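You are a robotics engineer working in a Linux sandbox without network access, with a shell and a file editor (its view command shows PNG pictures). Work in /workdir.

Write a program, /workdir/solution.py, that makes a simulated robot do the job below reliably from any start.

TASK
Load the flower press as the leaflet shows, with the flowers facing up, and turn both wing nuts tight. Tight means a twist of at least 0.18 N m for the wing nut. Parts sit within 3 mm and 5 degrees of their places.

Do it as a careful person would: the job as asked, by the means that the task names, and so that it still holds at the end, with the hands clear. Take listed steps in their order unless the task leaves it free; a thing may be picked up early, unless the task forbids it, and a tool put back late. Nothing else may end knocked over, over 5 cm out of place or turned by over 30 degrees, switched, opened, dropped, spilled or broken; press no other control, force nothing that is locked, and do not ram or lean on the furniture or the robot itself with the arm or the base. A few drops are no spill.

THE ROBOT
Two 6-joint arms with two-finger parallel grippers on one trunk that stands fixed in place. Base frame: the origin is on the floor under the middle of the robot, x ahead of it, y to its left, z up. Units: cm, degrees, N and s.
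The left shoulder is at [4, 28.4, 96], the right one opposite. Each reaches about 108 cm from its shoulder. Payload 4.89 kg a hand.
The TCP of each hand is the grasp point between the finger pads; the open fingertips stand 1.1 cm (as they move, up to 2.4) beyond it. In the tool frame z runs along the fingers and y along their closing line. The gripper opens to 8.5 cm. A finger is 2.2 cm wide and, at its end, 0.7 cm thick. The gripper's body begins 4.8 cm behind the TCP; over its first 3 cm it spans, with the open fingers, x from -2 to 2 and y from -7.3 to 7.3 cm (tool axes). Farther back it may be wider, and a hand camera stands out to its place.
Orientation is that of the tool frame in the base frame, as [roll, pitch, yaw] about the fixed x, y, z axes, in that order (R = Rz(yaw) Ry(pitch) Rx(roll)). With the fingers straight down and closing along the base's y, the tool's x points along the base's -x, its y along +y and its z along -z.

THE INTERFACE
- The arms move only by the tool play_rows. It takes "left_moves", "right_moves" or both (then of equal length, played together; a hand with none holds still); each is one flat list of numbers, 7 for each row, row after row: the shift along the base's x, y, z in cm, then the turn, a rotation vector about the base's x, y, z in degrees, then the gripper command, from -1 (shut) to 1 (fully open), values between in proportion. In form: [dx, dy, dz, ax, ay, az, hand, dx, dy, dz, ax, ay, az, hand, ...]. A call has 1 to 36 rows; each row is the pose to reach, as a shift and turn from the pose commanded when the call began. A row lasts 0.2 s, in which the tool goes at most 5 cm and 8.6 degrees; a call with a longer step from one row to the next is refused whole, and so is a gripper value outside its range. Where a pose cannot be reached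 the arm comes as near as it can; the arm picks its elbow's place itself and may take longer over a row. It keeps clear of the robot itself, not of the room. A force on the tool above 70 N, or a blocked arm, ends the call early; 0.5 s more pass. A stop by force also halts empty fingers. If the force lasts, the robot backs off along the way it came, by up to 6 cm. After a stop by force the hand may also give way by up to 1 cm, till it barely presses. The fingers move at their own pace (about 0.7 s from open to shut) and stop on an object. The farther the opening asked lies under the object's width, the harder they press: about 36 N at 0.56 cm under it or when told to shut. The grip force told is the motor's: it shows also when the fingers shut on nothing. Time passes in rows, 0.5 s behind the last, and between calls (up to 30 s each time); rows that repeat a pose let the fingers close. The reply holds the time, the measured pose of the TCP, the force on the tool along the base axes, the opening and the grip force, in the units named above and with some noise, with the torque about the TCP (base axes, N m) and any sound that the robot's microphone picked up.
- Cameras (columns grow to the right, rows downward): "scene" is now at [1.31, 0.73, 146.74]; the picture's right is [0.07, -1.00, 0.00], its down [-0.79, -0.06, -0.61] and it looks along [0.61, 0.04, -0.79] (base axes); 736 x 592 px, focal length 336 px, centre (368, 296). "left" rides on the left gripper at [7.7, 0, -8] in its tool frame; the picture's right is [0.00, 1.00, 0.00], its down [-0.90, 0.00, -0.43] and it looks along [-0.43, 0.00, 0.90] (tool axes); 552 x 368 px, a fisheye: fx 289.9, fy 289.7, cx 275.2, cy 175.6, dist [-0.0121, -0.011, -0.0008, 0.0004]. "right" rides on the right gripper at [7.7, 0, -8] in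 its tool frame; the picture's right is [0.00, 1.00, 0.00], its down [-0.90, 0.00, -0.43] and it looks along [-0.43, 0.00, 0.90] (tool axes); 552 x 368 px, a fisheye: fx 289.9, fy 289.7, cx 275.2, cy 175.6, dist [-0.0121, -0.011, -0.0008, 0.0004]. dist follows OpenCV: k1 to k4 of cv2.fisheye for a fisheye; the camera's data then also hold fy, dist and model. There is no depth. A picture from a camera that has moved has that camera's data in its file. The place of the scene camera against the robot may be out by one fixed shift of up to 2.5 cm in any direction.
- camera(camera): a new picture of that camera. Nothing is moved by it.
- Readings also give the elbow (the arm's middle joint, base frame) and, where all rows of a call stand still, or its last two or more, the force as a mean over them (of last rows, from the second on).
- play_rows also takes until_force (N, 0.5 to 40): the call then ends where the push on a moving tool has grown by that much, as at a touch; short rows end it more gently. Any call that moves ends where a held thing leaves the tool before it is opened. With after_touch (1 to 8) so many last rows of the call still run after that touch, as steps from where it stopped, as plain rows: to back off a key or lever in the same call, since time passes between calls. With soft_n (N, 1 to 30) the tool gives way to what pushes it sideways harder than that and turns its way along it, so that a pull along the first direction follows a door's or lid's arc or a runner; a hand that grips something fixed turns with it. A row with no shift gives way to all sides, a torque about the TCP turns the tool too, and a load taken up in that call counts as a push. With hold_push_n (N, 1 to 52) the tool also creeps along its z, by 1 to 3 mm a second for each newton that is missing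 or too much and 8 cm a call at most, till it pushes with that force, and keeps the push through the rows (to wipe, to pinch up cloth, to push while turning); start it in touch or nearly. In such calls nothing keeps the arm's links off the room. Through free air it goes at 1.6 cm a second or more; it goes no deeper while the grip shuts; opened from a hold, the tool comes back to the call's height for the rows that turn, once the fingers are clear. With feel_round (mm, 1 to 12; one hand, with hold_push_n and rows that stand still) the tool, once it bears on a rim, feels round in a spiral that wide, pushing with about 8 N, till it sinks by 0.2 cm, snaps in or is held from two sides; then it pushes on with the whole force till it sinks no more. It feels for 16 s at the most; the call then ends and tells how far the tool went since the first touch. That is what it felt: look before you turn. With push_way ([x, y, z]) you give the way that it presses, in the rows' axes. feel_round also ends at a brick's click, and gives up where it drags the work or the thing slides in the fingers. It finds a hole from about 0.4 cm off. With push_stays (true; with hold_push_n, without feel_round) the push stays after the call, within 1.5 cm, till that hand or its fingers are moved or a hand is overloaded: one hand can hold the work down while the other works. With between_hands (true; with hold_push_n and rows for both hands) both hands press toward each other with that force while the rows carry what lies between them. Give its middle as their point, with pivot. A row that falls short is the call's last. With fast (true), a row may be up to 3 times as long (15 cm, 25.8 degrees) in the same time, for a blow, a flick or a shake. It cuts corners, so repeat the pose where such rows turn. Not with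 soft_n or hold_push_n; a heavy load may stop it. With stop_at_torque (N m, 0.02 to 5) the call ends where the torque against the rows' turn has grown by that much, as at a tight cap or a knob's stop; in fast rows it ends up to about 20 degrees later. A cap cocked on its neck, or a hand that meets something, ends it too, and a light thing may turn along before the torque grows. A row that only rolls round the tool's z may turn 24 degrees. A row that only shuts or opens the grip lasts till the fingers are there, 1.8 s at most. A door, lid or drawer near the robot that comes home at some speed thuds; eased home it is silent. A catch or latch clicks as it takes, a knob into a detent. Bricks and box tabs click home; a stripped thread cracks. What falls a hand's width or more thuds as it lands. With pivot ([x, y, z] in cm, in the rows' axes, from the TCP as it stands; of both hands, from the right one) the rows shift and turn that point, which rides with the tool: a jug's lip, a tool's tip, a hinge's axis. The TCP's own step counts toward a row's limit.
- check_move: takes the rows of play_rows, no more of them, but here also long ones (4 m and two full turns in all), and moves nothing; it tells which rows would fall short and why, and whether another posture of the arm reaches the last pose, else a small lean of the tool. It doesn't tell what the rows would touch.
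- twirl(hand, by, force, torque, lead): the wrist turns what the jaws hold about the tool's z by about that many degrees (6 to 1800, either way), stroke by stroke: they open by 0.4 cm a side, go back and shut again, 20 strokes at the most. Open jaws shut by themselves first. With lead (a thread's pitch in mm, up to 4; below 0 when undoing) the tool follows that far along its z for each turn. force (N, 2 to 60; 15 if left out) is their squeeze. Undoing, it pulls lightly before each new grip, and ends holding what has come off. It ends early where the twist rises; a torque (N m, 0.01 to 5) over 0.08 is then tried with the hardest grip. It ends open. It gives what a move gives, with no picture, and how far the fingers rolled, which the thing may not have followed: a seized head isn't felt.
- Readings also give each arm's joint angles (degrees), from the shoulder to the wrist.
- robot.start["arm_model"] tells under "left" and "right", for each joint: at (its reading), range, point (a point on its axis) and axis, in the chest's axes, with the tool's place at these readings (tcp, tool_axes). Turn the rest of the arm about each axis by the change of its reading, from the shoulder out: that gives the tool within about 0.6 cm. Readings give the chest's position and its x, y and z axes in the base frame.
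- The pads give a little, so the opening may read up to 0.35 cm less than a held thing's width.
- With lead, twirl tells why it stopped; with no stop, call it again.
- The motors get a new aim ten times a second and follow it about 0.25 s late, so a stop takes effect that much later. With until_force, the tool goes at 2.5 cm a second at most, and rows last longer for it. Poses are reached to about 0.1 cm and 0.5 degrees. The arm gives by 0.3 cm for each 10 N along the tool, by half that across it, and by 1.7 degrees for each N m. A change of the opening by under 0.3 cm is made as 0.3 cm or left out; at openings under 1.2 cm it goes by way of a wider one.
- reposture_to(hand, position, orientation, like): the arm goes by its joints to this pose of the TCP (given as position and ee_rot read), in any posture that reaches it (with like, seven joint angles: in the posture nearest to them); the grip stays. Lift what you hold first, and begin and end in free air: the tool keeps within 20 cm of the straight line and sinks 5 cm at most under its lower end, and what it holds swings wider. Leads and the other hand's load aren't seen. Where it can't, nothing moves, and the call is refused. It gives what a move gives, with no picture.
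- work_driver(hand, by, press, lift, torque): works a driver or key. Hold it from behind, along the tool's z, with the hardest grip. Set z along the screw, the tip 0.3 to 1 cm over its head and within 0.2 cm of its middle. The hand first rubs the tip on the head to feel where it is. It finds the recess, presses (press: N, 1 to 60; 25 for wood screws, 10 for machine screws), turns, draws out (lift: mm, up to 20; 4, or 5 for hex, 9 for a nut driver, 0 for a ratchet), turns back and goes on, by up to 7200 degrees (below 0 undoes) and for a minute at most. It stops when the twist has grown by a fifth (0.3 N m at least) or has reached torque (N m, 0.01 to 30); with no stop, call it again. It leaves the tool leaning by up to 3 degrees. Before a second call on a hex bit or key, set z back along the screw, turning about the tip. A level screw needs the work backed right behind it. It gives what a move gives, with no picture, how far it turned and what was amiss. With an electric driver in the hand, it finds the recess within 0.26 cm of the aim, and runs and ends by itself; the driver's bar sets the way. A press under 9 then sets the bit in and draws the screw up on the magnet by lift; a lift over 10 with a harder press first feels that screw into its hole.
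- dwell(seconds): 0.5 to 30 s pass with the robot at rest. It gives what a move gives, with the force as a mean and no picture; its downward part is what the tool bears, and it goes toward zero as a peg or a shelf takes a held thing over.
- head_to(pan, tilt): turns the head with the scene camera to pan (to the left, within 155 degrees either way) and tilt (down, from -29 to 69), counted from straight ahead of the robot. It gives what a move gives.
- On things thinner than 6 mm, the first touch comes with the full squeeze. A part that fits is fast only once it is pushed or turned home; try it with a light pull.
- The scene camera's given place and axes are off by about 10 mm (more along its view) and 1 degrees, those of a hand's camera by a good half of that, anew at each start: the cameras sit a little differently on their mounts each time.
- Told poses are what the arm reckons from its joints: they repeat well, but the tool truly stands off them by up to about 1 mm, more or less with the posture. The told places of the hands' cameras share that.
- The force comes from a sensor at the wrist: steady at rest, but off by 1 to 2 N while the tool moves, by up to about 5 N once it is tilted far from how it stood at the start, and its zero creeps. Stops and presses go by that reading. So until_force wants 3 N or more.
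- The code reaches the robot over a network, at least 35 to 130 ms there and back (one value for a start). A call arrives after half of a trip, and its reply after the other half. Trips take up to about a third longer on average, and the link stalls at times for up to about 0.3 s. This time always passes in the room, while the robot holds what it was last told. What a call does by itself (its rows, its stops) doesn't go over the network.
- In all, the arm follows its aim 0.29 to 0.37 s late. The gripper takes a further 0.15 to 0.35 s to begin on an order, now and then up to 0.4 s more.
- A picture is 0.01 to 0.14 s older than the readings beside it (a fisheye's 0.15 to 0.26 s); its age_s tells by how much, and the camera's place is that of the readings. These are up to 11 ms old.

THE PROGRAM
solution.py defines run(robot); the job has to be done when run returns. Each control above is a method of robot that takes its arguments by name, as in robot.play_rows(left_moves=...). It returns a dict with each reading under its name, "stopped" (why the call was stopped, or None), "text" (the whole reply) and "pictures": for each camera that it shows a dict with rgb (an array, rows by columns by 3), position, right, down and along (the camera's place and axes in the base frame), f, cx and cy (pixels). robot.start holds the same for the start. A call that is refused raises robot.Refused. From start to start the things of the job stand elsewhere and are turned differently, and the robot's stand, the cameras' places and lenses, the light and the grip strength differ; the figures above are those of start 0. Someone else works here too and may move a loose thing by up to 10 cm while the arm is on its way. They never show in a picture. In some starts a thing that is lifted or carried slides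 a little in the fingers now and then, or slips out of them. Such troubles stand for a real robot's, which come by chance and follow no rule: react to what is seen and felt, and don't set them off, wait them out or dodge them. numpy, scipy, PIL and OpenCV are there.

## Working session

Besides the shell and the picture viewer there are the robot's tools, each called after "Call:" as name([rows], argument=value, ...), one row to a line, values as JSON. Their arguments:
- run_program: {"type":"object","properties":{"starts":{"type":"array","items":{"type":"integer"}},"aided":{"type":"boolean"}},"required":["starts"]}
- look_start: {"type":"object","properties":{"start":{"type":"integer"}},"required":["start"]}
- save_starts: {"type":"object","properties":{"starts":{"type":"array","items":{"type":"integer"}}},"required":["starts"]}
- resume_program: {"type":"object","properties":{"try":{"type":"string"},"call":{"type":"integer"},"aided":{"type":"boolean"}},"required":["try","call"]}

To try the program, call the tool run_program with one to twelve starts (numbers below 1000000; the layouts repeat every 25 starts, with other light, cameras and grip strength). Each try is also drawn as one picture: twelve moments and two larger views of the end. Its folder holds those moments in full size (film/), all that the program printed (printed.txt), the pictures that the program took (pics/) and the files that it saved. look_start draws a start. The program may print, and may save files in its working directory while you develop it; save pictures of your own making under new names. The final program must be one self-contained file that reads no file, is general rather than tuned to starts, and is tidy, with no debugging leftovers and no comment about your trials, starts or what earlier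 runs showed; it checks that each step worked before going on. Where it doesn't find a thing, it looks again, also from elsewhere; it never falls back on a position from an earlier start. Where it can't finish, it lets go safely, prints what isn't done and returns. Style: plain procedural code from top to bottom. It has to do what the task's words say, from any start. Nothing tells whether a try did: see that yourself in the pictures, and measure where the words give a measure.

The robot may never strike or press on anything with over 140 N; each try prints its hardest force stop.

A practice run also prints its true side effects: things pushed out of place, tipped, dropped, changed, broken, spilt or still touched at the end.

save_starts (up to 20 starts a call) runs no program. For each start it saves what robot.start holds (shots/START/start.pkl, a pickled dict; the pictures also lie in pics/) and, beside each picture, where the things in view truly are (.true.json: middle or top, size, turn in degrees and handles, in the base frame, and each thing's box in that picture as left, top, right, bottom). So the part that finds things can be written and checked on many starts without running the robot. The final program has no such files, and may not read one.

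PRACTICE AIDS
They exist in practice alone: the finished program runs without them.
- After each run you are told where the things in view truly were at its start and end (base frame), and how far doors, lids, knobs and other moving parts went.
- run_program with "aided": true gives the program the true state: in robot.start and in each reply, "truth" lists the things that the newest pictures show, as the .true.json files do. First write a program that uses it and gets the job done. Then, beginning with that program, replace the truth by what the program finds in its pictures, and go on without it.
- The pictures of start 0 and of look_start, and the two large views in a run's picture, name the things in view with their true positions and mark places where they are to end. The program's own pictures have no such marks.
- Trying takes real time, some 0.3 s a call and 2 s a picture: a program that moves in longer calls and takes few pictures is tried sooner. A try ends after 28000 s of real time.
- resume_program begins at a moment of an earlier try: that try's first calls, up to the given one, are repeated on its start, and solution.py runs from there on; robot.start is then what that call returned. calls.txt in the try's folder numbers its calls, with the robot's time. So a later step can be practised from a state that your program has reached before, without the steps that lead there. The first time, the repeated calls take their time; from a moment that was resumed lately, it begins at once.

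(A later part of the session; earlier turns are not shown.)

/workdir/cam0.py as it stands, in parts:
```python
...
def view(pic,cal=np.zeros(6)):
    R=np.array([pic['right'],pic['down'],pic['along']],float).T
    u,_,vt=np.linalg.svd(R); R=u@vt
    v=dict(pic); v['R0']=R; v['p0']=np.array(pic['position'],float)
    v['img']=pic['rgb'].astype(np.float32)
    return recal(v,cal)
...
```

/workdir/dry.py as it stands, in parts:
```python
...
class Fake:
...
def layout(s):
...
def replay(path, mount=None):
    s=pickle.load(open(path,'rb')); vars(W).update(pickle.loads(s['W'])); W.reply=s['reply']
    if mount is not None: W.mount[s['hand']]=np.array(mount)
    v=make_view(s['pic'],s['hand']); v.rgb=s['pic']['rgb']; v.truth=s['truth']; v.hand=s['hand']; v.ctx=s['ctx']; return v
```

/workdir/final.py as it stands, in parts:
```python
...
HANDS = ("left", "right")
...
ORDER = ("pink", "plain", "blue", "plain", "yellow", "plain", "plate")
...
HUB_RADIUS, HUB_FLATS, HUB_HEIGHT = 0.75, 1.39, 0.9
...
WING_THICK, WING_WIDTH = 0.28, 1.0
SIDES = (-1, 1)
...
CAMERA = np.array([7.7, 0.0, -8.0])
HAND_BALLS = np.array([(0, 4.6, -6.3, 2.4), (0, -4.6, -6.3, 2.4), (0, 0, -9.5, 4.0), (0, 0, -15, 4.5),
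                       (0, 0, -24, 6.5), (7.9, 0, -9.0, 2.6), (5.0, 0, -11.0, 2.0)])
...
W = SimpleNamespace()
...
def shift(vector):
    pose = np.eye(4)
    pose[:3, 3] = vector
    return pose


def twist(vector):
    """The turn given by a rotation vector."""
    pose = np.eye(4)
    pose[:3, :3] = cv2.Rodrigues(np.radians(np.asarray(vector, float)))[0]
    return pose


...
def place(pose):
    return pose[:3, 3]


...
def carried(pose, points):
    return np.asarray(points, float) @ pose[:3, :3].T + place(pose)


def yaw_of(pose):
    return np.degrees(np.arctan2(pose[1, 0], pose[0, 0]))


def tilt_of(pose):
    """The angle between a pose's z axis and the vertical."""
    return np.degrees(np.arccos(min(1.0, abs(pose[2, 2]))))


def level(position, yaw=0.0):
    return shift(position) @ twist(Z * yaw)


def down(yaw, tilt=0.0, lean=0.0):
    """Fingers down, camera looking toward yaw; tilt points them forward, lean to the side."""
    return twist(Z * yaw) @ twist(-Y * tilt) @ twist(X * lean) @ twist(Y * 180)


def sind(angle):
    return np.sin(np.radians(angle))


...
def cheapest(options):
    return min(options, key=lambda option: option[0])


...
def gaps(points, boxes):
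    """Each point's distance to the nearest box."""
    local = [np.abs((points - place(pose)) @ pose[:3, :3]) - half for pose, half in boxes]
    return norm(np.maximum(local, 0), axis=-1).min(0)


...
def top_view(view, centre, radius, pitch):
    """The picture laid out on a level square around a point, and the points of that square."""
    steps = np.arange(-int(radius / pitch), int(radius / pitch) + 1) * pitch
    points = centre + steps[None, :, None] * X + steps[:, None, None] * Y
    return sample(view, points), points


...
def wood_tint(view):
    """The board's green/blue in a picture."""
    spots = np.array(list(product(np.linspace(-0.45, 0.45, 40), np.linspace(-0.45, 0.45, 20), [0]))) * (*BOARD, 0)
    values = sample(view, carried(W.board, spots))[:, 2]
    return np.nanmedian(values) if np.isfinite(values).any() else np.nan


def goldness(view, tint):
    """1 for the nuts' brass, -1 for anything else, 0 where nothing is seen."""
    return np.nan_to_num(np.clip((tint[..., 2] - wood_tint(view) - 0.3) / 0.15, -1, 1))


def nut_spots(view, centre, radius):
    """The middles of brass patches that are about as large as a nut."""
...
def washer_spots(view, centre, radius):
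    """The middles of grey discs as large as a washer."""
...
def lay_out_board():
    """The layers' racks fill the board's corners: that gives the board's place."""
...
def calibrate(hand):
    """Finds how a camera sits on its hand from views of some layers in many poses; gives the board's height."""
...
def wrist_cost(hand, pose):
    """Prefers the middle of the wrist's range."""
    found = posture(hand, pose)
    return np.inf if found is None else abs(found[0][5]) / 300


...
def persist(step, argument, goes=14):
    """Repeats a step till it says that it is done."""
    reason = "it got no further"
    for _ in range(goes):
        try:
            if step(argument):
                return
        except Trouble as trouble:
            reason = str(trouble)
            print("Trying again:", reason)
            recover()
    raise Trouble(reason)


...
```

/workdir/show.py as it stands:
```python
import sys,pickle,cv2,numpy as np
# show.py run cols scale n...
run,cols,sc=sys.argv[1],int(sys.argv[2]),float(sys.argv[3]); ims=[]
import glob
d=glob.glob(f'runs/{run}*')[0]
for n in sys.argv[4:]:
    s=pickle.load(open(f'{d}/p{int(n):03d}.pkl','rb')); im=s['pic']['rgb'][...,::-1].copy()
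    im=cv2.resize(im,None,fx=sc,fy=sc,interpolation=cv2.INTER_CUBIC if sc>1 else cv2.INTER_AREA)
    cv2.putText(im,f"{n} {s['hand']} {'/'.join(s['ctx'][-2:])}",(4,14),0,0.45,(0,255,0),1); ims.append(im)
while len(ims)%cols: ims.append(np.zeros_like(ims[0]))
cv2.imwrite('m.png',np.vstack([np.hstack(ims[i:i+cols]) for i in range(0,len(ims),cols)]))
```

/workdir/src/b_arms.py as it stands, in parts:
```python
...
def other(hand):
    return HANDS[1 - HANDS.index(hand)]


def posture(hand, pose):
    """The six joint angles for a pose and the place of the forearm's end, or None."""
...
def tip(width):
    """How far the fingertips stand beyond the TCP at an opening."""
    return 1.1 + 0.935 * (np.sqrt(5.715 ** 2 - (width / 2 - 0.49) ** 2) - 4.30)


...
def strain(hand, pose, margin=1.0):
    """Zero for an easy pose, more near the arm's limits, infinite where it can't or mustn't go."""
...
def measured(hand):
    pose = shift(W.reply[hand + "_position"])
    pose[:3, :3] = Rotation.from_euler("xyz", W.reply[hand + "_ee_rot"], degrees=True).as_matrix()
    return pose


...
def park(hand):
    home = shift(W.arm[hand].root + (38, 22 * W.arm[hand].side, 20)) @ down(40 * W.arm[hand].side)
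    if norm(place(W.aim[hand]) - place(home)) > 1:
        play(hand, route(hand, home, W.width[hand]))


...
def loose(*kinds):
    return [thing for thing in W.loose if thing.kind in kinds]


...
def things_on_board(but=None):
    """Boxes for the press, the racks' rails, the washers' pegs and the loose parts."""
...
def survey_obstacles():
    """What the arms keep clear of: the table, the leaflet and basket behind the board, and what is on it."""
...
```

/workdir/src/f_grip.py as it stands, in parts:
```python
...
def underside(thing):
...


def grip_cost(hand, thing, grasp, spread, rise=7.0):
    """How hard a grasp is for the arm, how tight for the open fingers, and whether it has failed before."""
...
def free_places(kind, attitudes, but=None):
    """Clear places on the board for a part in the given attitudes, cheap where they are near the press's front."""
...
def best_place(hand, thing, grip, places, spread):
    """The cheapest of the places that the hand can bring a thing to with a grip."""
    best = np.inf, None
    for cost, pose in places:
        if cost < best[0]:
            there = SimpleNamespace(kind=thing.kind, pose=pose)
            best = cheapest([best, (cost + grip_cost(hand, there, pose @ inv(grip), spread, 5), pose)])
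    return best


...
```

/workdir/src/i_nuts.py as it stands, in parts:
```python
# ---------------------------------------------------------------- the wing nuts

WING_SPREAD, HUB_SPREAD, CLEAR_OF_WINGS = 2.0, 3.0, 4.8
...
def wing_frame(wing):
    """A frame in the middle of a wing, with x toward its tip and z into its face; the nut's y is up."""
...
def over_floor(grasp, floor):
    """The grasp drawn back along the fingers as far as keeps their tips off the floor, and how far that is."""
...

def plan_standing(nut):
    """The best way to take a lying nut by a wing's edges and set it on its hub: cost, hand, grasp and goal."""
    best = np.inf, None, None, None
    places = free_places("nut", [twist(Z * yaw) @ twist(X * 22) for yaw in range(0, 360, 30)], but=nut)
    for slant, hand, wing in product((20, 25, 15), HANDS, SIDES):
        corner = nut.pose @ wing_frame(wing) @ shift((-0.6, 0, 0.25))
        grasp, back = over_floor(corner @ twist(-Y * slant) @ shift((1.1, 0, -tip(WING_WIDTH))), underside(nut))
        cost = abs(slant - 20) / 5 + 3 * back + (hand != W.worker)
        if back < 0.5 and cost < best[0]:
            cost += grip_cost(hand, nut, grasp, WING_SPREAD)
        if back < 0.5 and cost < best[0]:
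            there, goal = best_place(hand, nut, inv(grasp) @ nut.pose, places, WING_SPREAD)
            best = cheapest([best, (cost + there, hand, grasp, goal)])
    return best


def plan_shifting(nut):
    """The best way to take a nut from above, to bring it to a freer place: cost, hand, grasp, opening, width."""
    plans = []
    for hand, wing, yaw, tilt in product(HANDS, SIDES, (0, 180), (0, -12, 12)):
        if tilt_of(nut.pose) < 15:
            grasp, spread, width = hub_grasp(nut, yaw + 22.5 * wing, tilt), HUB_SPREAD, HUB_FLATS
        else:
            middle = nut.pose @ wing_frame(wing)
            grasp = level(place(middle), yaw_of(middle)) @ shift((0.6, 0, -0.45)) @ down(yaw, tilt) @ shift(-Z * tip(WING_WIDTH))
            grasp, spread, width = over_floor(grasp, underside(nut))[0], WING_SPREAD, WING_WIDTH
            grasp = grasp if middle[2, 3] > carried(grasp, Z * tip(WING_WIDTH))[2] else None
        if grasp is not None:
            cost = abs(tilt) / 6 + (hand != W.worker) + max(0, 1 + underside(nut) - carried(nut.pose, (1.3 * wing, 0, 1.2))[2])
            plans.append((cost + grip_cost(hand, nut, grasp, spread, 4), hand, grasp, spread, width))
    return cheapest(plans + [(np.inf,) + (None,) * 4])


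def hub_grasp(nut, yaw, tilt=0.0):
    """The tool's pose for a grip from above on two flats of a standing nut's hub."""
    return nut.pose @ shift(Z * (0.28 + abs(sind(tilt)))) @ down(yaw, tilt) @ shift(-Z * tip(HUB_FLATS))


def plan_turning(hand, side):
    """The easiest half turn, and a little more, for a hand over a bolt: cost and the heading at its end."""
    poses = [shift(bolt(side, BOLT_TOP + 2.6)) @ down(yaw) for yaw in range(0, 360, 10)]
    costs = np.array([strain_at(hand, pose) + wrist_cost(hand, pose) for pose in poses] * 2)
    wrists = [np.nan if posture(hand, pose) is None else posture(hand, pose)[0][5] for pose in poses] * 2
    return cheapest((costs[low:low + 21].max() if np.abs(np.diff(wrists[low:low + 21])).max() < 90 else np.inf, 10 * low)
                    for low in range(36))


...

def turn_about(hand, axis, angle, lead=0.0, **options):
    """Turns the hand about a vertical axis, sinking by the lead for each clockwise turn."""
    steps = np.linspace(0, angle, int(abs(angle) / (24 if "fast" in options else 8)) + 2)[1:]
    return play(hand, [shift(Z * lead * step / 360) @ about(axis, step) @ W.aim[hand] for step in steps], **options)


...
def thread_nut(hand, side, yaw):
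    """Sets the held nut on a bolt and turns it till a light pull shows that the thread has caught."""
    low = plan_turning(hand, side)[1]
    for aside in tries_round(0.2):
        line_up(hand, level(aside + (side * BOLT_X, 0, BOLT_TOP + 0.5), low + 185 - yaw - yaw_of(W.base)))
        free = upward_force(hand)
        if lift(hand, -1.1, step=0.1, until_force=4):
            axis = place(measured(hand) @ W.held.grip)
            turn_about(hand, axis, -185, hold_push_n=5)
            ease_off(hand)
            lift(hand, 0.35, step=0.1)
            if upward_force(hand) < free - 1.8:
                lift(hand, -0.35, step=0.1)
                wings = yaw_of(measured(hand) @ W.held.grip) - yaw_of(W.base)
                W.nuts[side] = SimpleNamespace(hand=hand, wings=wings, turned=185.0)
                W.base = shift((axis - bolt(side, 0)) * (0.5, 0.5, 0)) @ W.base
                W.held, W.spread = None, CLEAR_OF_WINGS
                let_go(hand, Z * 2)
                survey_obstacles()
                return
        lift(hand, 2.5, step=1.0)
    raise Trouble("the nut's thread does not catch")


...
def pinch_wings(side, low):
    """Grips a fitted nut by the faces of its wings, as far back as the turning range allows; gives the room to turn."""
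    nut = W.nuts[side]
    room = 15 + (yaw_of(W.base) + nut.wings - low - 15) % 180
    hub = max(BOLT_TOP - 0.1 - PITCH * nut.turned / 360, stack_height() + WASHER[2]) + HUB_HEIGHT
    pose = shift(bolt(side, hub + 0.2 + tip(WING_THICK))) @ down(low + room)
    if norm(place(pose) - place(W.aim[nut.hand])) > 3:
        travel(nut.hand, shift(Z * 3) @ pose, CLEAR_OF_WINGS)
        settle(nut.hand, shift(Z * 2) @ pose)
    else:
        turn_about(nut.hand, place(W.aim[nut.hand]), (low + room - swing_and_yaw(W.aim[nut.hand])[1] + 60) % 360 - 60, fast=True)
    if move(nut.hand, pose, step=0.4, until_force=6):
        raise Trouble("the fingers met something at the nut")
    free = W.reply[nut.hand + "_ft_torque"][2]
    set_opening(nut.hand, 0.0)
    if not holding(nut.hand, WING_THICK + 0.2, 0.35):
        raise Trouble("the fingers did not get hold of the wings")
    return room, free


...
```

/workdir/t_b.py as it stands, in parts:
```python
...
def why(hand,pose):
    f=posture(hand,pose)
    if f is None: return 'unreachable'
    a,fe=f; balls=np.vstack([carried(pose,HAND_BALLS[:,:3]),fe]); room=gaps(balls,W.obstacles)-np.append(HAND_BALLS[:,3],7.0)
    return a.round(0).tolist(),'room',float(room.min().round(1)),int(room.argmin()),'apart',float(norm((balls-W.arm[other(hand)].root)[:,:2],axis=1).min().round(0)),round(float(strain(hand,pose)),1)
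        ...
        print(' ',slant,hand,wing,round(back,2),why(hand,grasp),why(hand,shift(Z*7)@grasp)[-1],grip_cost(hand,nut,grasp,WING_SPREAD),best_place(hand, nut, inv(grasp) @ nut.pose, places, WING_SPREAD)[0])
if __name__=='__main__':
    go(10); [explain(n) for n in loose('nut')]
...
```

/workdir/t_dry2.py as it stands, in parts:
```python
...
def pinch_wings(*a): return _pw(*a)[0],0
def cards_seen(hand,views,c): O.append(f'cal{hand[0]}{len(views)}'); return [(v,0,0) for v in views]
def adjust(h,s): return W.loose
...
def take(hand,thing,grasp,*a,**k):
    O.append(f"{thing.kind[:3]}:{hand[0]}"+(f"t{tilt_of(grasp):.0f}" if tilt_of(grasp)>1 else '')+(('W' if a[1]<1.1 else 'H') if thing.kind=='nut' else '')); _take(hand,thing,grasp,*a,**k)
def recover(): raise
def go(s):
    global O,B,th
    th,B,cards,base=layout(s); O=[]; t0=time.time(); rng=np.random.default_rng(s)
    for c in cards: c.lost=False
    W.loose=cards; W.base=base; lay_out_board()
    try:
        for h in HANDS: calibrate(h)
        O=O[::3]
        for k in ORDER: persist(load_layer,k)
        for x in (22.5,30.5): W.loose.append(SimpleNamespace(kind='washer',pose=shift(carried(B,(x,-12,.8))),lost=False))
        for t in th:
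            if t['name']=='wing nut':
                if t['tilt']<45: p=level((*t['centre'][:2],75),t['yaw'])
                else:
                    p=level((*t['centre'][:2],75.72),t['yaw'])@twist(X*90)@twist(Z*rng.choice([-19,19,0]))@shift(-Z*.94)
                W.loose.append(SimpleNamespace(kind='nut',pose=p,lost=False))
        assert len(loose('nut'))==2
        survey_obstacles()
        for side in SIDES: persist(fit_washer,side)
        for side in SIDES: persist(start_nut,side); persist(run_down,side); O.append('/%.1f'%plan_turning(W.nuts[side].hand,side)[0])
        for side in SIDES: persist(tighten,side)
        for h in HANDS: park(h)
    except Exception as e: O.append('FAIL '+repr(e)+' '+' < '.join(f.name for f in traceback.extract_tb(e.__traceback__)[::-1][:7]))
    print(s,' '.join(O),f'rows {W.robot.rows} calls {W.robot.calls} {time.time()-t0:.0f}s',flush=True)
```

```bash
cd /workdir && python - <<'EOF'
p='src/f_grip.py'; s=open(p).read()
s=s.replace('''    """The cheapest of the places that the hand can bring a thing to with a grip."""
    best = np.inf, None
    for cost, pose in places:
        if cost < best[0]:
            there = SimpleNamespace(kind=thing.kind, pose=pose)
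            best = cheapest([best, (cost + grip_cost(hand, there, pose @ inv(grip), spread, 5), pose)])
    return best
''','''    """The cheapest of the places that the hand can bring a thing to with a grip; a nut has to be taken up there again."""
    best = np.inf, None
    for cost, pose in places:
        there = SimpleNamespace(kind=thing.kind, pose=pose)
        if cost < best[0]:
            cost += grip_cost(hand, there, pose @ inv(grip), spread, 5)
        if cost < best[0] and thing.kind == "nut":
            there.pose = level(place(pose), yaw_of(pose)) if tilt_of(pose) < 45 else pose
            cost += cheapest(hub_grasps(there) if tilt_of(pose) < 45 else wing_grasps(there))[0] / 2
        best = cheapest([best, (cost, pose)])
    return best
''')
open(p,'w').write(s)
p='src/i_nuts.py'; s=open(p).read()
a=s.index('def plan_standing('); b=s.index('def plan_shifting(')
s=s[:a]+'''def wing_grasps(nut):
    """Grasps of a lying nut by a wing's edges, slanted so that it can be stood up: cost, hand and grasp."""
    plans = [(np.inf, None, None)]
    for slant, wing in product((20, 25, 15), SIDES):
        corner = nut.pose @ wing_frame(wing) @ shift((-0.6, 0, 0.25))
        grasp, back = over_floor(corner @ twist(-Y * slant) @ shift((1.1, 0, -tip(WING_WIDTH))), underside(nut))
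        cost = abs(slant - 20) / 5 + 3 * back
        plans += [(cost + grip_cost(hand, nut, grasp, WING_SPREAD), hand, grasp) for hand in HANDS if back < 0.5]
    return plans


def hub_grasp(nut, yaw, tilt=0.0):
    """The tool's pose for a grip from above on two flats of a standing nut's hub."""
    return nut.pose @ shift(Z * (0.28 + abs(sind(tilt)))) @ down(yaw, tilt) @ shift(-Z * tip(HUB_FLATS))


def hub_grasps(nut):
    """Grasps of a standing nut's hub beside the wings: cost, hand and the heading against the wings."""
    return [(grip_cost(hand, nut, hub_grasp(nut, yaw), HUB_SPREAD) + wrist_cost(hand, hub_grasp(nut, yaw)), hand, yaw)
            for hand, yaw in product(HANDS, (-22.5, 22.5, 157.5, 202.5))]


def plan_standing(nut):
    """The best way to take a lying nut and set it on its hub: cost, hand, grasp and goal."""
    best = np.inf, None, None, None
    places = free_places("nut", [twist(Z * yaw) @ twist(X * 22) for yaw in range(0, 360, 30)], but=nut)
    for cost, hand, grasp in sorted(wing_grasps(nut), key=lambda plan: plan[0]):
        cost += hand != W.worker
        if cost < best[0] - 0.5:
            there, goal = best_place(hand, nut, inv(grasp) @ nut.pose, places, WING_SPREAD)
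            best = cheapest([best, (cost + there, hand, grasp, goal)])
    return best


'''+s[b:]
a=s.index('def hub_grasp(nut, yaw, tilt=0.0):', s.index('def plan_shifting(')); b=s.index('def plan_turning(')
s=s[:a]+s[b:]
a=s.index('    plans = []\n    for hand in HANDS:\n        there = plan_turning'); b=s.index('def turn_about(')
s=s[:a]+'''    there = {hand: plan_turning(hand, side)[0] + (hand != W.worker) for hand in HANDS}
    return cheapest((cost + there[hand], hand, yaw) for cost, hand, yaw in hub_grasps(nut))


'''+s[b:]
open(p,'w').write(s)
EOF
./build.sh
cat > t_dry.py <<'EOF'
"""Dry run over layouts; with R as first argument the nuts lie at random places."""
exec(open('dry.py').read())
import traceback
class Ref(Exception): pass
Fake.Refused=Ref
def look(hand): return SimpleNamespace(hand=hand,tool=measured(hand),pose=measured(hand)@shift(CAMERA),covers=[])
def fit(views,pose,*a,**k): return pose,1.0
def fit_base(view,pose,*a): return pose,1.0
def kind_of(v,pose,size): return min(W.loose,key=lambda c:norm(place(c.pose)-place(pose))).kind
def holding(*a): return True
def check_grip(v): pass
def pinpoint(views,f,near): return near
def nut_pose(views,c):
    n=min(loose('nut'),key=lambda n:norm(place(n.pose)-c)); return n.pose,1.0
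_lift=lift
def lift(hand,h,**o):
    _lift(hand,h,**o); return o.get('until_force')==4
UF=[0]
def upward_force(h): UF[0]-=4; return UF[0]
_tn=turn_nut
def turn_nut(side,a,**o):
    _tn(side,a,**o); W.reply[W.worker+'_ft_torque']=[0,0,0.5]; return W.nuts[side].turned>700
_pw=pinch_wings
def pinch_wings(*a): return _pw(*a)[0],0
def cards_seen(hand,views,c): O.append(f'cal{hand[0]}{len(views)}'); return [(v,0,0) for v in views]
def adjust(h,s): return W.loose
_take=take
def take(hand,thing,grasp,*a,**k):
    O.append(f"{thing.kind[:3]}:{hand[0]}"+(f"t{tilt_of(grasp):.0f}" if tilt_of(grasp)>1 else '')+(('W' if a[1]<1.1 else 'H') if thing.kind=='nut' else '')); _take(hand,thing,grasp,*a,**k)
def give_up_on(t): W.duds.append(place(t.pose)); return False
def recover():
    O.append('!')
    if W.held is not None: raise
def print(*a,**k):
    if a[0]=='Trying again:': O.append('('+a[1][-22:]+')')
    else: sys.stdout.write(' '.join(map(str,a))+'\n'); sys.stdout.flush()
def why(hand,pose):
    f=posture(hand,pose)
    if f is None: return 'unreachable'
    a,fe=f; balls=np.vstack([carried(pose,HAND_BALLS[:,:3]),fe]); room=gaps(balls,W.obstacles)-np.append(HAND_BALLS[:,3],7.0)
    return a.round(0).tolist(),'room',float(room.min().round(1)),int(room.argmin()),'apart',float(norm((balls-W.arm[other(hand)].root)[:,:2],axis=1).min().round(0)),round(float(strain(hand,pose)),1)
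bf=lambda p: carried(inv(W.board),place(p)).round(1)
def go(s,rand=False):
    global O,B,th
    th,B,cards,base=layout(s%25); O=[]; t0=time.time(); rng=np.random.default_rng(s)
    for c in cards: c.lost=False
    W.loose=cards; W.base=base; lay_out_board()
    try:
        if rand: W.stack=list(ORDER); W.loose=[]; W.washers=[-1,1]; survey_obstacles()
        else:
            for h in HANDS: calibrate(h)
            O=O[::3]
            for k in ORDER: persist(load_layer,k)
            for x in (22.5,30.5): W.loose.append(SimpleNamespace(kind='washer',pose=shift(carried(B,(x,-12,.8))),lost=False))
        for t in th:
            if t['name']=='wing nut':
                c,yaw=np.array(t['centre'][:2]),t['yaw']
                while rand:
                    c=np.array(t['centre'][:2])+rng.uniform(-7,7,2); yaw=rng.uniform(0,360)
                    if gaps(np.array([[*c,75.5]]),things_on_board())[0]>2.6 and abs(carried(inv(W.board),(*c,75))[1])<15: break
                if t['tilt']<45: p=level((*c,75),yaw)
                else: p=level((*c,75.72),yaw)@twist(X*90)@twist(Z*rng.choice([-19,19,0]))@shift(-Z*.94)
                W.loose.append(SimpleNamespace(kind='nut',pose=p,lost=False))
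        assert len(loose('nut'))==2
        survey_obstacles()
        if not rand:
            for side in SIDES: persist(fit_washer,side)
        for side in SIDES: persist(start_nut,side); persist(run_down,side); O.append('/%.1f'%plan_turning(W.nuts[side].hand,side)[0])
        for side in SIDES: persist(tighten,side)
        for h in HANDS: park(h)
    except Exception as e: O=O[:24]+['FAIL '+repr(e)+' '+' < '.join(f.name for f in traceback.extract_tb(e.__traceback__)[::-1][:7])]
    print(s,' '.join(O),f'rows {W.robot.rows} calls {W.robot.calls} {time.time()-t0:.0f}s')
if __name__=='__main__' and len(sys.argv)>1:
    for s in sys.argv[1:]:
        if s!='R': go(int(s),sys.argv[1]=='R')
EOF
rm t_dry2.py t_a.py t_b.py; python t_dry.py $(seq 0 12) | cut -c1-260 > o1.txt & python t_dry.py $(seq 13 24) | cut -c1-260 > o2.txt; wait; cat o1.txt o2.txt
```

```text
1717 final.py
0 call8 calr8 pin:l pla:l blu:r pla:l yel:l pla:lt16 pla:r was:r was:r nut:rH /0.3 nut:rH /0.3 rows 2275 calls 263 2s
1 call8 calr8 pin:l pla:l blu:r pla:l yel:l pla:lt16 pla:r was:l was:r nut:rt18W nut:lH /0.3 nut:lt20W nut:lH /0.3 rows 2752 calls 306 3s
2 call8 calr8 pin:l pla:l blu:r pla:l yel:l pla:lt20 pla:l pla:r was:lt14 was:r nut:rt20W nut:lH /1.6 nut:lt20W nut:lH /0.3 rows 2945 calls 324 3s
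3 call8 calr8 pin:r pla:r blu:r pla:r yel:r pla:rt16 pla:r was:r was:r nut:rt20W nut:rH /0.3 nut:rt20W nut:rH /0.3 rows 2481 calls 281 2s
4 call8 calr8 pin:l pla:l blu:r pla:l yel:l pla:lt16 pla:r was:r was:r nut:rt20W nut:rH /0.3 nut:rt20W nut:rH /0.3 rows 2773 calls 294 3s
5 call8 calr8 pin:l pla:l blu:l pla:lt8 yel:l pla:l pla:l was:l was:l nut:lt20W nut:lH /0.3 nut:lt20W nut:lH /0.3 rows 2614 calls 300 3s
6 call8 calr8 pin:l pla:l blu:rt8 pla:l yel:l pla:lt20 pla:l pla:r was:rt14 was:r nut:rW nut:rt20W nut:lH /0.3 nut:lt20W nut:lH /0.3 rows 3082 calls 339 5s
7 call8 calr8 pin:l pla:l blu:r pla:l yel:l pla:lt16 pla:r was:l was:r nut:rt20W nut:rH /1.2 nut:rt20W nut:rH /0.3 rows 2702 calls 292 3s
8 call8 calr8 pin:l pla:l blu:r pla:l yel:l pla:lt20 pla:l pla:r was:r was:r nut:rt20W nut:rH /0.3 nut:rt20W nut:rH /0.3 rows 2616 calls 296 3s
9 call8 calr8 pin:r pla:r blu:r pla:r yel:r pla:r pla:r was:r was:r nut:rt20W nut:rH /0.3 nut:rt20W nut:rH /0.3 rows 2401 calls 287 3s
10 call8 calr8 pin:r pla:r blu:rt8 pla:r yel:r pla:rt21 pla:r pla:r was:r was:r nut:rt15W nut:rH /0.3 nut:rt12W nut:rt20W nut:rH /0.3 rows 2769 calls 312 5s
11 call8 calr6 pin:l pla:l blu:lt8 pla:l yel:l pla:lt16 pla:l was:l was:l (he nut is out of reach) ! nut:lt20W nut:lH /0.3 nut:lW nut:lt20W nut:lH /0.3 rows 2724 calls 317 4s
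12 call8 calr8 pin:l pla:l blu:r pla:l yel:l pla:lt16 pla:r was:r was:r nut:rt20W nut:rH /0.3 nut:rt20W nut:rH /0.6 rows 2476 calls 284 3s
13 call8 calr8 pin:l pla:l blu:r pla:l yel:l pla:lt20 pla:l pla:r was:r was:r nut:rt20W nut:rH /0.3 nut:rt20W nut:rH /0.3 rows 2677 calls 297 3s
14 call8 calr8 pin:r pla:r blu:r pla:r yel:r pla:r pla:r was:r was:r nut:rt20W nut:rH /0.3 nut:rt20W nut:rH /0.3 rows 2470 calls 291 2s
15 call8 calr8 pin:l pla:l blu:r pla:l yel:l pla:lt16 pla:r was:r was:r nut:rt20W nut:rH /0.3 nut:rt20W nut:lH /0.3 rows 2785 calls 302 3s
16 call8 calr8 pin:r pla:r blu:r pla:r yel:r pla:r pla:r was:r was:r nut:rW nut:rt20W nut:rH /0.3 nut:rt20W nut:rH /0.3 rows 2567 calls 305 6s
17 call8 calr8 pin:r pla:r blu:r pla:r yel:r pla:r pla:r was:rt14 was:r nut:rH /0.7 nut:rt20W nut:rH /0.3 rows 2328 calls 267 4s
18 call8 calr8 pin:r pla:r blu:r pla:r yel:r pla:r pla:r was:rt14 was:r nut:rt20W nut:rH /0.3 nut:rt20W nut:rH /0.3 rows 2422 calls 287 8s
19 call8 calr8 pin:r pla:r blu:r pla:r yel:r pla:r pla:r was:r was:rt14 nut:rt20W nut:rH /0.3 nut:rt20W nut:rH /0.4 rows 2547 calls 290 8s
20 call8 calr8 pin:l pla:l blu:r pla:l yel:l pla:lt16 pla:r was:r was:r nut:rt15W nut:rH /0.3 nut:rH /0.3 rows 2382 calls 269 2s
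21 call8 calr8 pin:l pla:l blu:r pla:l yel:l pla:lt20 pla:l pla:r was:r was:r nut:rt15W nut:rH /0.3 nut:rt20W nut:rH /0.3 rows 2594 calls 300 3s
22 call8 calr8 pin:r pla:r blu:rt8 pla:r yel:r pla:rt27 pla:r pla:r was:r was:r nut:rt18W nut:rH /0.7 nut:rt20W nut:rH /0.3 rows 2959 calls 312 3s
23 call8 calr8 pin:r pla:r blu:r pla:r yel:r pla:r pla:r was:r was:r nut:rt20W nut:rH /0.3 nut:rt15W nut:rH /0.3 rows 2429 calls 291 2s
24 call8 calr8 pin:l pla:l blu:rt8 pla:l yel:l pla:lt20 pla:l pla:r was:r was:r nut:rt20W nut:rH /0.3 nut:rt20W nut:rH /0.3 rows 2665 calls 297 3s
```

```bash
cd /workdir && python t_dry.py R $(seq 25 74) | cut -c1-220 > o1.txt & cd /workdir && cat > t_n.py <<'EOF'
exec(open('dry.py').read())
import glob
layout(18)
vs=[]
for f in sorted(glob.glob('runs/026_start18/p*.pkl')):
    v=replay(f)
    if not hasattr(W,'board') or int(f[-7:-4])<20: continue
    nuts=[t for t in v.truth if t['name']=='wing nut']
    sp=nut_spots(v,place(W.board)+Z*.7,30); ws=washer_spots(v,carried(W.board,(26,-12,1)),12)
    print(f[-8:-4],v.hand,v.ctx[-1],[(t['centre'],round(norm(np.array(t['centre'])-place(v.pose)))) for t in nuts],np.round(sp,1).tolist(),'W',np.round(ws,1).tolist())
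print([t for t in v.truth if t['name'] in('wing nut','washer')])
EOF
python t_n.py | cut -c1-600; wait; grep -c . o1.txt; grep -E "FAIL|!" o1.txt
```

```text
p020 right calibrate [([35.8, -39.1, 75.7], 34), ([40.5, -33.6, 75.8], 28)] [] W []
p021 right calibrate [([35.8, -39.1, 75.7], 37), ([40.5, -33.6, 75.8], 32)] [[35.7, -39.6, 75.7], [40.1, -34.2, 75.7]] W []
p022 right calibrate [([35.8, -39.1, 75.7], 34), ([40.5, -33.6, 75.8], 28)] [[35.2, -39.6, 75.7]] W []
p023 right calibrate [([35.8, -39.1, 75.7], 48), ([40.5, -33.6, 75.8], 42)] [[35.1, -38.8, 75.7], [39.9, -33.2, 75.7]] W [[31.1, -60.5, 76.0]]
p024 right sight_card [([35.8, -39.1, 75.7], 40), ([40.5, -33.6, 75.8], 35)] [[36.0, -38.6, 75.7], [40.6, -33.3, 75.7]] W []
p025 right sight_base [([35.6, -39.1, 75.7], 21), ([40.3, -33.7, 75.7], 19)] [[41.0, -17.3, 75.7]] W []
p026 right sight_base [([35.6, -39.1, 75.7], 21), ([40.3, -33.7, 75.7], 19)] [[41.0, -17.3, 75.7]] W []
p027 right thread_card [([35.6, -39.1, 75.7], 20), ([40.3, -33.7, 75.7], 20)] [[35.7, -38.7, 75.7], [54.8, -19.0, 75.7]] W []
p028 right confirm_card [([35.6, -39.1, 75.7], 24), ([40.3, -33.7, 75.7], 24)] [[72.0, -51.9, 75.7], [35.7, -38.7, 75.7], [40.3, -33.3, 75.7], [40.2, -17.4, 75.7]] W []
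p029 right sight_card [([35.6, -39.1, 75.7], 42), ([40.3, -33.7, 75.7], 36)] [[35.8, -38.6, 75.7], [40.4, -33.2, 75.7], [46.9, -27.7, 75.7]] W []
p030 right sight_base [([35.6, -39.1, 75.7], 21), ([40.3, -33.7, 75.7], 19)] [[41.1, -17.3, 75.7], [48.5, -17.3, 75.7]] W []
p031 right thread_card [([35.6, -39.1, 75.7], 20), ([40.3, -33.7, 75.7], 21)] [[35.6, -38.7, 75.7], [54.7, -19.0, 75.7]] W []
p032 right confirm_card [([35.6, -39.1, 75.7], 25), ([40.3, -33.7, 75.7], 25)] [[71.9, -51.9, 75.7], [35.7, -38.8, 75.7], [40.4, -33.3, 75.7], [40.2, -17.4, 75.7], [48.6, -17.4, 75.7]] W []
p033 right sight_card [([35.6, -39.1, 75.7], 30), ([40.3, -33.7, 75.7], 32)] [[69.5, -61.8, 75.7], [71.2, -50.7, 75.7]] W [[32.0, -68.5, 75.9], [32.0, -60.5, 75.9]]
p034 right sight_base [([35.6, -39.1, 75.7], 21), ([40.3, -33.7, 75.7], 19)] [[41.1, -17.3, 75.7], [48.5, -17.3, 75.7]] W []
p035 right thread_card [([35.6, -39.1, 75.7], 20), ([40.3, -33.7, 75.7], 20)] [[35.7, -38.7, 75.7], [54.7, -19.1, 75.7]] W []
p036 right confirm_card [([35.6, -39.1, 75.7], 25), ([40.3, -33.7, 75.7], 25)] [[71.8, -51.9, 75.7], [35.7, -38.8, 75.7], [40.3, -33.4, 75.7], [40.3, -17.4, 75.7], [48.6, -17.4, 75.7]] W []
p037 right sight_card [([35.6, -39.1, 75.7], 34), ([40.3, -33.7, 75.7], 35)] [[67.8, -62.4, 75.7]] W [[32.1, -68.4, 75.9], [32.1, -60.5, 75.9]]
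p038 right search_card [([35.6, -39.1, 75.7], 41), ([40.3, -33.7, 75.7], 43)] [[67.9, -61.0, 75.7], [69.5, -49.0, 75.7]] W []
p039 right sight_base [([35.6, -39.1, 75.7], 21), ([40.3, -33.7, 75.7], 19)] [[41.1, -17.3, 75.7], [48.5, -17.3, 75.7]] W []
p040 right thread_card [([35.6, -39.1, 75.7], 20), ([40.3, -33.7, 75.7], 20)] [[35.7, -38.7, 75.7], [54.6, -19.4, 75.7]] W []
p041 right confirm_card [([35.6, -39.1, 75.7], 25), ([40.3, -33.7, 75.7], 25)] [[71.8, -51.7, 75.7], [35.7, -38.8, 75.7], [40.4, -33.3, 75.7], [40.2, -17.3, 75.7], [48.6, -17.3, 75.7]] W []
p042 right sight_card [([35.6, -39.1, 75.7], 45), ([40.3, -33.7, 75.7], 39)] [] W []
p043 right sight_base [([35.6, -39.1, 75.7], 21), ([40.3, -33.7, 75.7], 20)] [[41.0, -17.4, 75.7], [48.5, -17.3, 75.7]] W []
p044 right thread_card [([35.6, -39.1, 75.7], 20), ([40.3, -33.7, 75.7], 20)] [[35.7, -38.7, 75.7]] W []
p045 right confirm_card [([35.6, -39.1, 75.7], 26), ([40.3, -33.7, 75.7], 26)] [[71.6, -51.7, 75.7], [35.7, -38.8, 75.7], [40.4, -33.3, 75.7], [40.1, -17.3, 75.7], [48.5, -17.4, 75.7], [56.8, -17.4, 75.7]] W []
p046 right sight_card [([35.6, -39.1, 75.7], 40), ([40.3, -33.7, 75.7], 36)] [[35.7, -38.6, 75.7], [40.4, -33.3, 75.7]] W []
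p047 right sight_base [([35.6, -39.1, 75.7], 21), ([40.3, -33.7, 75.7], 19)] [[41.0, -17.3, 75.7], [48.5, -17.3, 75.7], [56.9, -17.3, 75.7]] W []
p048 right thread_card [([35.6, -39.1, 75.7], 20), ([40.3, -33.7, 75.7], 20)] [[35.7, -38.7, 75.7]] W []
p049 right confirm_card [([35.6, -39.1, 75.7], 26), ([40.3, -33.7, 75.7], 26)] [[71.5, -51.8, 75.7], [35.7, -38.8, 75.7], [40.4, -33.3, 75.7], [40.1, -17.3, 75.7], [48.6, -17.3, 75.7], [56.9, -17.3, 75.7]] W []
p050 right sight_card [([35.6, -39.1, 75.7], 39), ([40.3, -33.7, 75.7], 43)] [[56.7, -59.3, 75.7], [50.8, -42.7, 75.7], [35.9, -38.8, 75.7], [39.7, -35.0, 75.7]] W [[32.0, -68.6, 75.8], [32.0, -60.5, 75.8]]
p051 right sight_base [([35.6, -39.1, 75.7], 21), ([40.3, -33.7, 75.7], 19)] [[64.7, -38.7, 75.7], [41.1, -17.3, 75.7], [48.5, -17.3, 75.7], [56.9, -17.2, 75.7]] W []
p052 right thread_card [([35.6, -39.1, 75.7], 22), ([40.3, -33.7, 75.7], 17)] [[48.6, -43.5, 75.7], [35.9, -38.7, 75.7], [40.4, -33.5, 75.7]] W []
p053 right confirm_card [([35.6, -39.1, 75.7], 28), ([40.3, -33.7, 75.7], 24)] [[35.9, -38.8, 75.7], [40.4, -33.5, 75.7]] W []
[{'name': 'washer', 'centre': [32.0, -60.5, 75.9], 'size': [2.2, 2.2, 0.2], 'yaw': -90.0, 'tilt': 0, 'foot_top_z': [75.8, 76.0]}, {'name': 'washer', 'centre': [32.0, -68.5, 75.9], 'size': [2.2, 2.2, 0.2], 'yaw': -90.0, 'tilt': 0, 'foot_top_z': [75.8, 76.0]}, {'name': 'wing nut', 'centre': [35.6, -39.1, 75.7], 'size': [3.6, 1.5, 1.9], 'yaw': -2.0, 'tilt': 90, 'foot_top_z': [74.4, 77.0]}, {'name': 'wing nut', 'centre': [40.3, -33.7, 75.7], 'size': [3.6, 1.5, 1.9], 'yaw': 28.0, 'tilt': 90, 'foot_top_z': [74.4, 77.0]}]
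50
48 (he nut is out of reach) ! nut:rt15W nut:rH /0.3 nut:rt20W nut:rH /0.3 rows 1258 calls 144 1s
```

```bash
cd /workdir && python show.py 026 2 1.5 45 47 48 52
```

```text
(no output)
```

View /workdir/m.png

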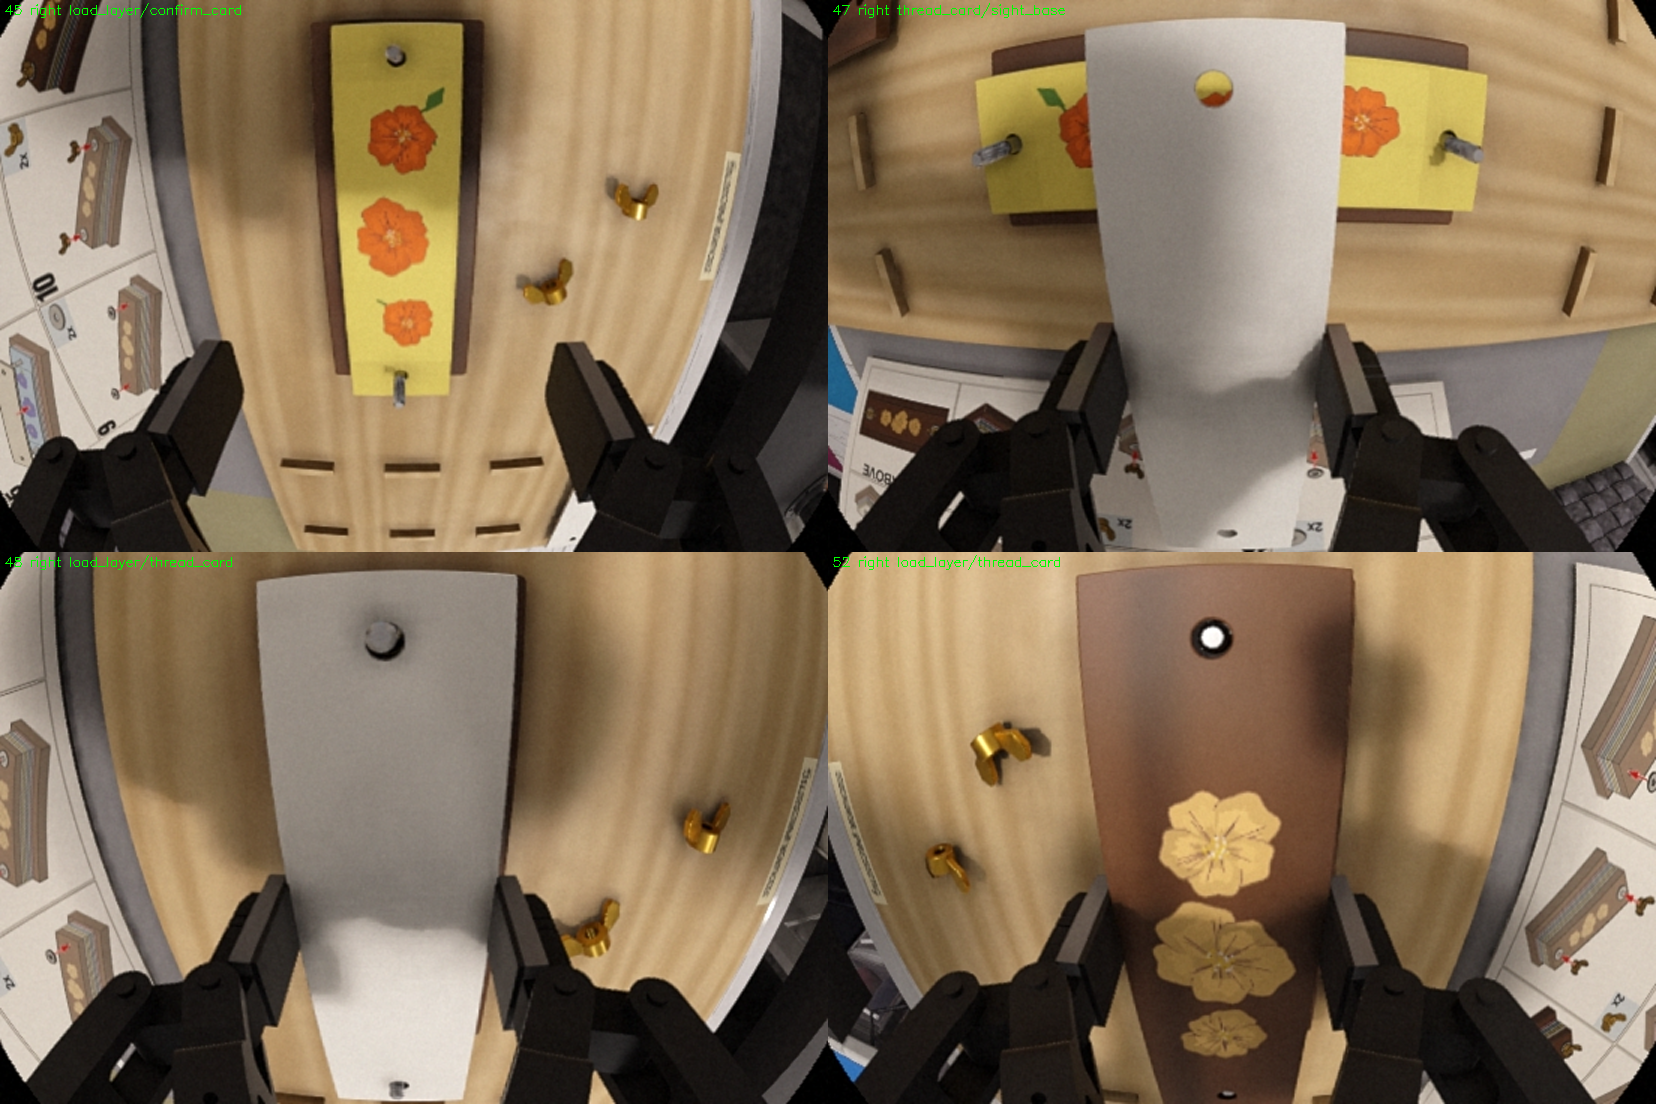

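```bash
cd /workdir && cat > t_n.py <<'EOF'
exec(open('dry.py').read())
import glob
layout(18)
def spots(view, centre, radius):
    pitch = 0.15
    image, points = top_view(view, centre, radius, pitch)
    gold = cv2.morphologyEx((goldness(view, image) > 0).astype(np.uint8), cv2.MORPH_CLOSE, np.ones((4, 4)))
    count, labels, stats, _ = cv2.connectedComponentsWithStats(gold)
    w=wood_tint(view); out=[]
    for label in range(1,count):
        if 1.3 < stats[label, 4] * pitch ** 2 < 11 and stats[label, 2:4].max() * pitch < 7.5:
            m=labels==label; t=image[m]; p=points[m].mean(0)
            isn=any(norm(np.array(q['centre'])-p)<1.5 for q in view.truth if q['name']=='wing nut')
            e=np.sqrt(np.linalg.eigvalsh(np.cov(points[m][:,:2].T)))
            out.append((isn,*np.round([*p[:2],np.nanmedian(t[:,0]),np.nanmedian(t[:,1]),np.nanmedian(t[:,2])-w,np.nanpercentile(t[:,2],80)-w,stats[label,4]*pitch**2,*e,w],2).tolist()))
    return out
R=[]
for f in sorted(glob.glob('runs/026_start18/p*.pkl'))[20::2]:
    v=replay(f); R+=spots(v,place(W.board)+Z*.7,36)
for r in sorted(R): print(r)
EOF
python t_n.py | cut -c1-200
```

```text
(False, 40.06, -17.32, 3.87, 0.4, 0.39, 0.46, 3.71, 0.26, 1.18, 0.29)
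(False, 40.11, -17.35, 3.75, 0.41, 0.41, 0.5, 4.18, 0.29, 1.21, 0.31)
(False, 40.18, -6.45, 3.81, 0.4, 0.4, 0.47, 5.4, 0.37, 1.21, 0.31)
(False, 40.2, -6.38, 3.9, 0.42, 0.4, 0.47, 5.18, 0.36, 1.21, 0.29)
(False, 40.23, -17.3, 3.96, 0.39, 0.36, 0.41, 3.85, 0.26, 1.24, 0.3)
(False, 40.26, -6.41, 3.89, 0.41, 0.39, 0.48, 4.9, 0.35, 1.21, 0.3)
(False, 40.97, -17.35, 4.06, 0.4, 0.3, 0.35, 1.8, 0.23, 0.67, 0.34)
(False, 41.0, -17.31, 4.08, 0.39, 0.33, 0.37, 2.38, 0.26, 0.77, 0.29)
(False, 41.04, -17.34, 4.01, 0.4, 0.32, 0.36, 1.82, 0.23, 0.66, 0.33)
(False, 41.06, -17.32, 4.04, 0.41, 0.32, 0.37, 2.0, 0.25, 0.69, 0.33)
(False, 41.13, -17.31, 4.03, 0.39, 0.3, 0.35, 2.0, 0.25, 0.68, 0.32)
(False, 46.87, -27.69, 3.3, 0.45, 0.29, 0.41, 1.4, 0.21, 1.14, 0.33)
(False, 48.46, -17.33, 3.94, 0.41, 0.32, 0.36, 3.42, 0.25, 1.27, 0.33)
(False, 48.46, -17.3, 4.03, 0.4, 0.29, 0.34, 3.38, 0.25, 1.27, 0.34)
(False, 48.47, -17.29, 4.01, 0.4, 0.31, 0.36, 3.69, 0.25, 1.22, 0.33)
(False, 48.51, -17.31, 3.92, 0.4, 0.33, 0.38, 3.71, 0.26, 1.2, 0.32)
(False, 48.54, -17.39, 3.77, 0.39, 0.37, 0.45, 3.24, 0.23, 1.22, 0.31)
(False, 48.55, -6.41, 3.81, 0.39, 0.37, 0.43, 4.66, 0.33, 1.17, 0.31)
(False, 48.55, -6.4, 3.76, 0.43, 0.43, 0.51, 4.52, 0.32, 1.18, 0.29)
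(False, 48.56, -6.39, 3.83, 0.39, 0.38, 0.46, 4.97, 0.35, 1.21, 0.3)
(False, 48.57, -17.34, 3.8, 0.4, 0.38, 0.45, 4.05, 0.27, 1.29, 0.29)
(False, 48.61, -17.32, 3.78, 0.43, 0.41, 0.49, 3.94, 0.27, 1.23, 0.3)
(False, 54.67, -19.07, 4.87, 0.14, 0.36, 0.63, 2.23, 0.21, 0.86, 0.29)
(False, 54.73, -19.03, 4.83, 0.15, 0.37, 0.59, 2.43, 0.24, 0.87, 0.29)
(False, 54.82, -18.97, 5.09, 0.11, 0.35, 0.63, 3.15, 0.29, 0.9, 0.29)
(False, 56.78, -17.35, 3.84, 0.39, 0.34, 0.4, 4.0, 0.28, 1.23, 0.31)
(False, 56.84, -6.4, 3.78, 0.41, 0.41, 0.5, 5.6, 0.39, 1.22, 0.29)
(False, 56.86, -17.23, 4.0, 0.38, 0.3, 0.33, 3.17, 0.21, 1.23, 0.33)
(False, 56.87, -17.32, 3.84, 0.39, 0.37, 0.44, 3.67, 0.25, 1.24, 0.29)
(False, 56.88, -17.27, 3.94, 0.4, 0.29, 0.34, 2.72, 0.23, 1.29, 0.33)
(False, 56.89, -6.46, 3.68, 0.43, 0.42, 0.5, 5.49, 0.38, 1.24, 0.31)
(False, 64.7, -38.7, 4.44, 0.26, 0.3, 0.41, 2.84, 0.47, 0.58, 0.33)
(False, 67.83, -62.38, 4.61, 0.29, 0.27, 0.3, 2.11, 0.3, 0.91, 0.36)
(False, 69.53, -61.77, 4.64, 0.29, 0.29, 0.32, 6.19, 0.53, 1.37, 0.32)
(False, 70.29, -70.02, 4.21, 0.39, 0.27, 0.43, 2.11, 0.13, 1.6, 0.33)
(False, 71.23, -50.66, 4.71, 0.3, 0.26, 0.32, 1.98, 0.33, 0.55, 0.32)
(False, 71.48, -51.77, 4.42, 0.33, 0.3, 0.38, 4.84, 0.5, 0.87, 0.29)
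(False, 71.63, -51.74, 4.38, 0.32, 0.3, 0.37, 5.36, 0.5, 0.94, 0.31)
(False, 71.82, -51.71, 4.51, 0.32, 0.3, 0.36, 4.86, 0.48, 0.92, 0.3)
(False, 75.6, -50.53, 4.27, 0.29, 0.34, 0.49, 1.3, 0.37, 0.4, 0.33)
(False, 76.03, -44.7, 4.3, 0.31, 0.41, 0.5, 1.62, 0.33, 0.61, 0.29)
(False, 76.18, -44.75, 4.23, 0.31, 0.41, 0.53, 1.6, 0.33, 0.58, 0.31)
(False, 76.5, -44.68, 4.36, 0.31, 0.38, 0.51, 1.78, 0.33, 0.67, 0.3)
(True, 35.13, -38.83, 4.24, 0.36, 0.56, 0.89, 7.65, 0.73, 0.91, 0.32)
(True, 35.65, -38.74, 4.03, 0.41, 0.78, 0.99, 4.61, 0.6, 0.74, 0.29)
(True, 35.65, -38.73, 4.05, 0.41, 0.76, 1.11, 4.59, 0.59, 0.75, 0.29)
(True, 35.67, -38.72, 4.08, 0.41, 0.78, 1.09, 4.66, 0.59, 0.75, 0.29)
(True, 35.68, -39.61, 4.21, 0.37, 0.71, 0.94, 6.52, 0.63, 0.89, 0.33)
(True, 35.7, -38.8, 4.33, 0.35, 0.8, 1.06, 3.89, 0.51, 0.82, 0.29)
(True, 35.72, -38.76, 4.41, 0.34, 0.81, 1.02, 3.71, 0.51, 0.81, 0.3)
(True, 35.74, -38.79, 4.27, 0.36, 0.76, 1.08, 3.78, 0.5, 0.8, 0.31)
(True, 35.79, -38.56, 4.2, 0.38, 0.64, 0.92, 6.21, 0.62, 0.91, 0.33)
(True, 35.89, -38.78, 4.19, 0.35, 0.74, 0.93, 4.03, 0.51, 0.8, 0.33)
(True, 39.86, -33.22, 4.3, 0.34, 0.67, 1.01, 6.23, 0.6, 0.97, 0.32)
(True, 40.15, -34.2, 4.31, 0.34, 0.76, 0.88, 6.21, 0.59, 0.98, 0.33)
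(True, 40.36, -33.34, 4.46, 0.3, 0.78, 1.04, 4.57, 0.54, 0.88, 0.29)
(True, 40.37, -33.34, 4.4, 0.3, 0.77, 1.04, 4.64, 0.55, 0.88, 0.31)
(True, 40.37, -33.33, 4.48, 0.3, 0.78, 1.04, 4.66, 0.55, 0.88, 0.3)
(True, 40.39, -33.46, 4.25, 0.35, 0.77, 0.99, 3.69, 0.47, 0.85, 0.33)
(True, 40.42, -33.21, 4.2, 0.36, 0.73, 1.01, 4.84, 0.63, 0.71, 0.33)
```

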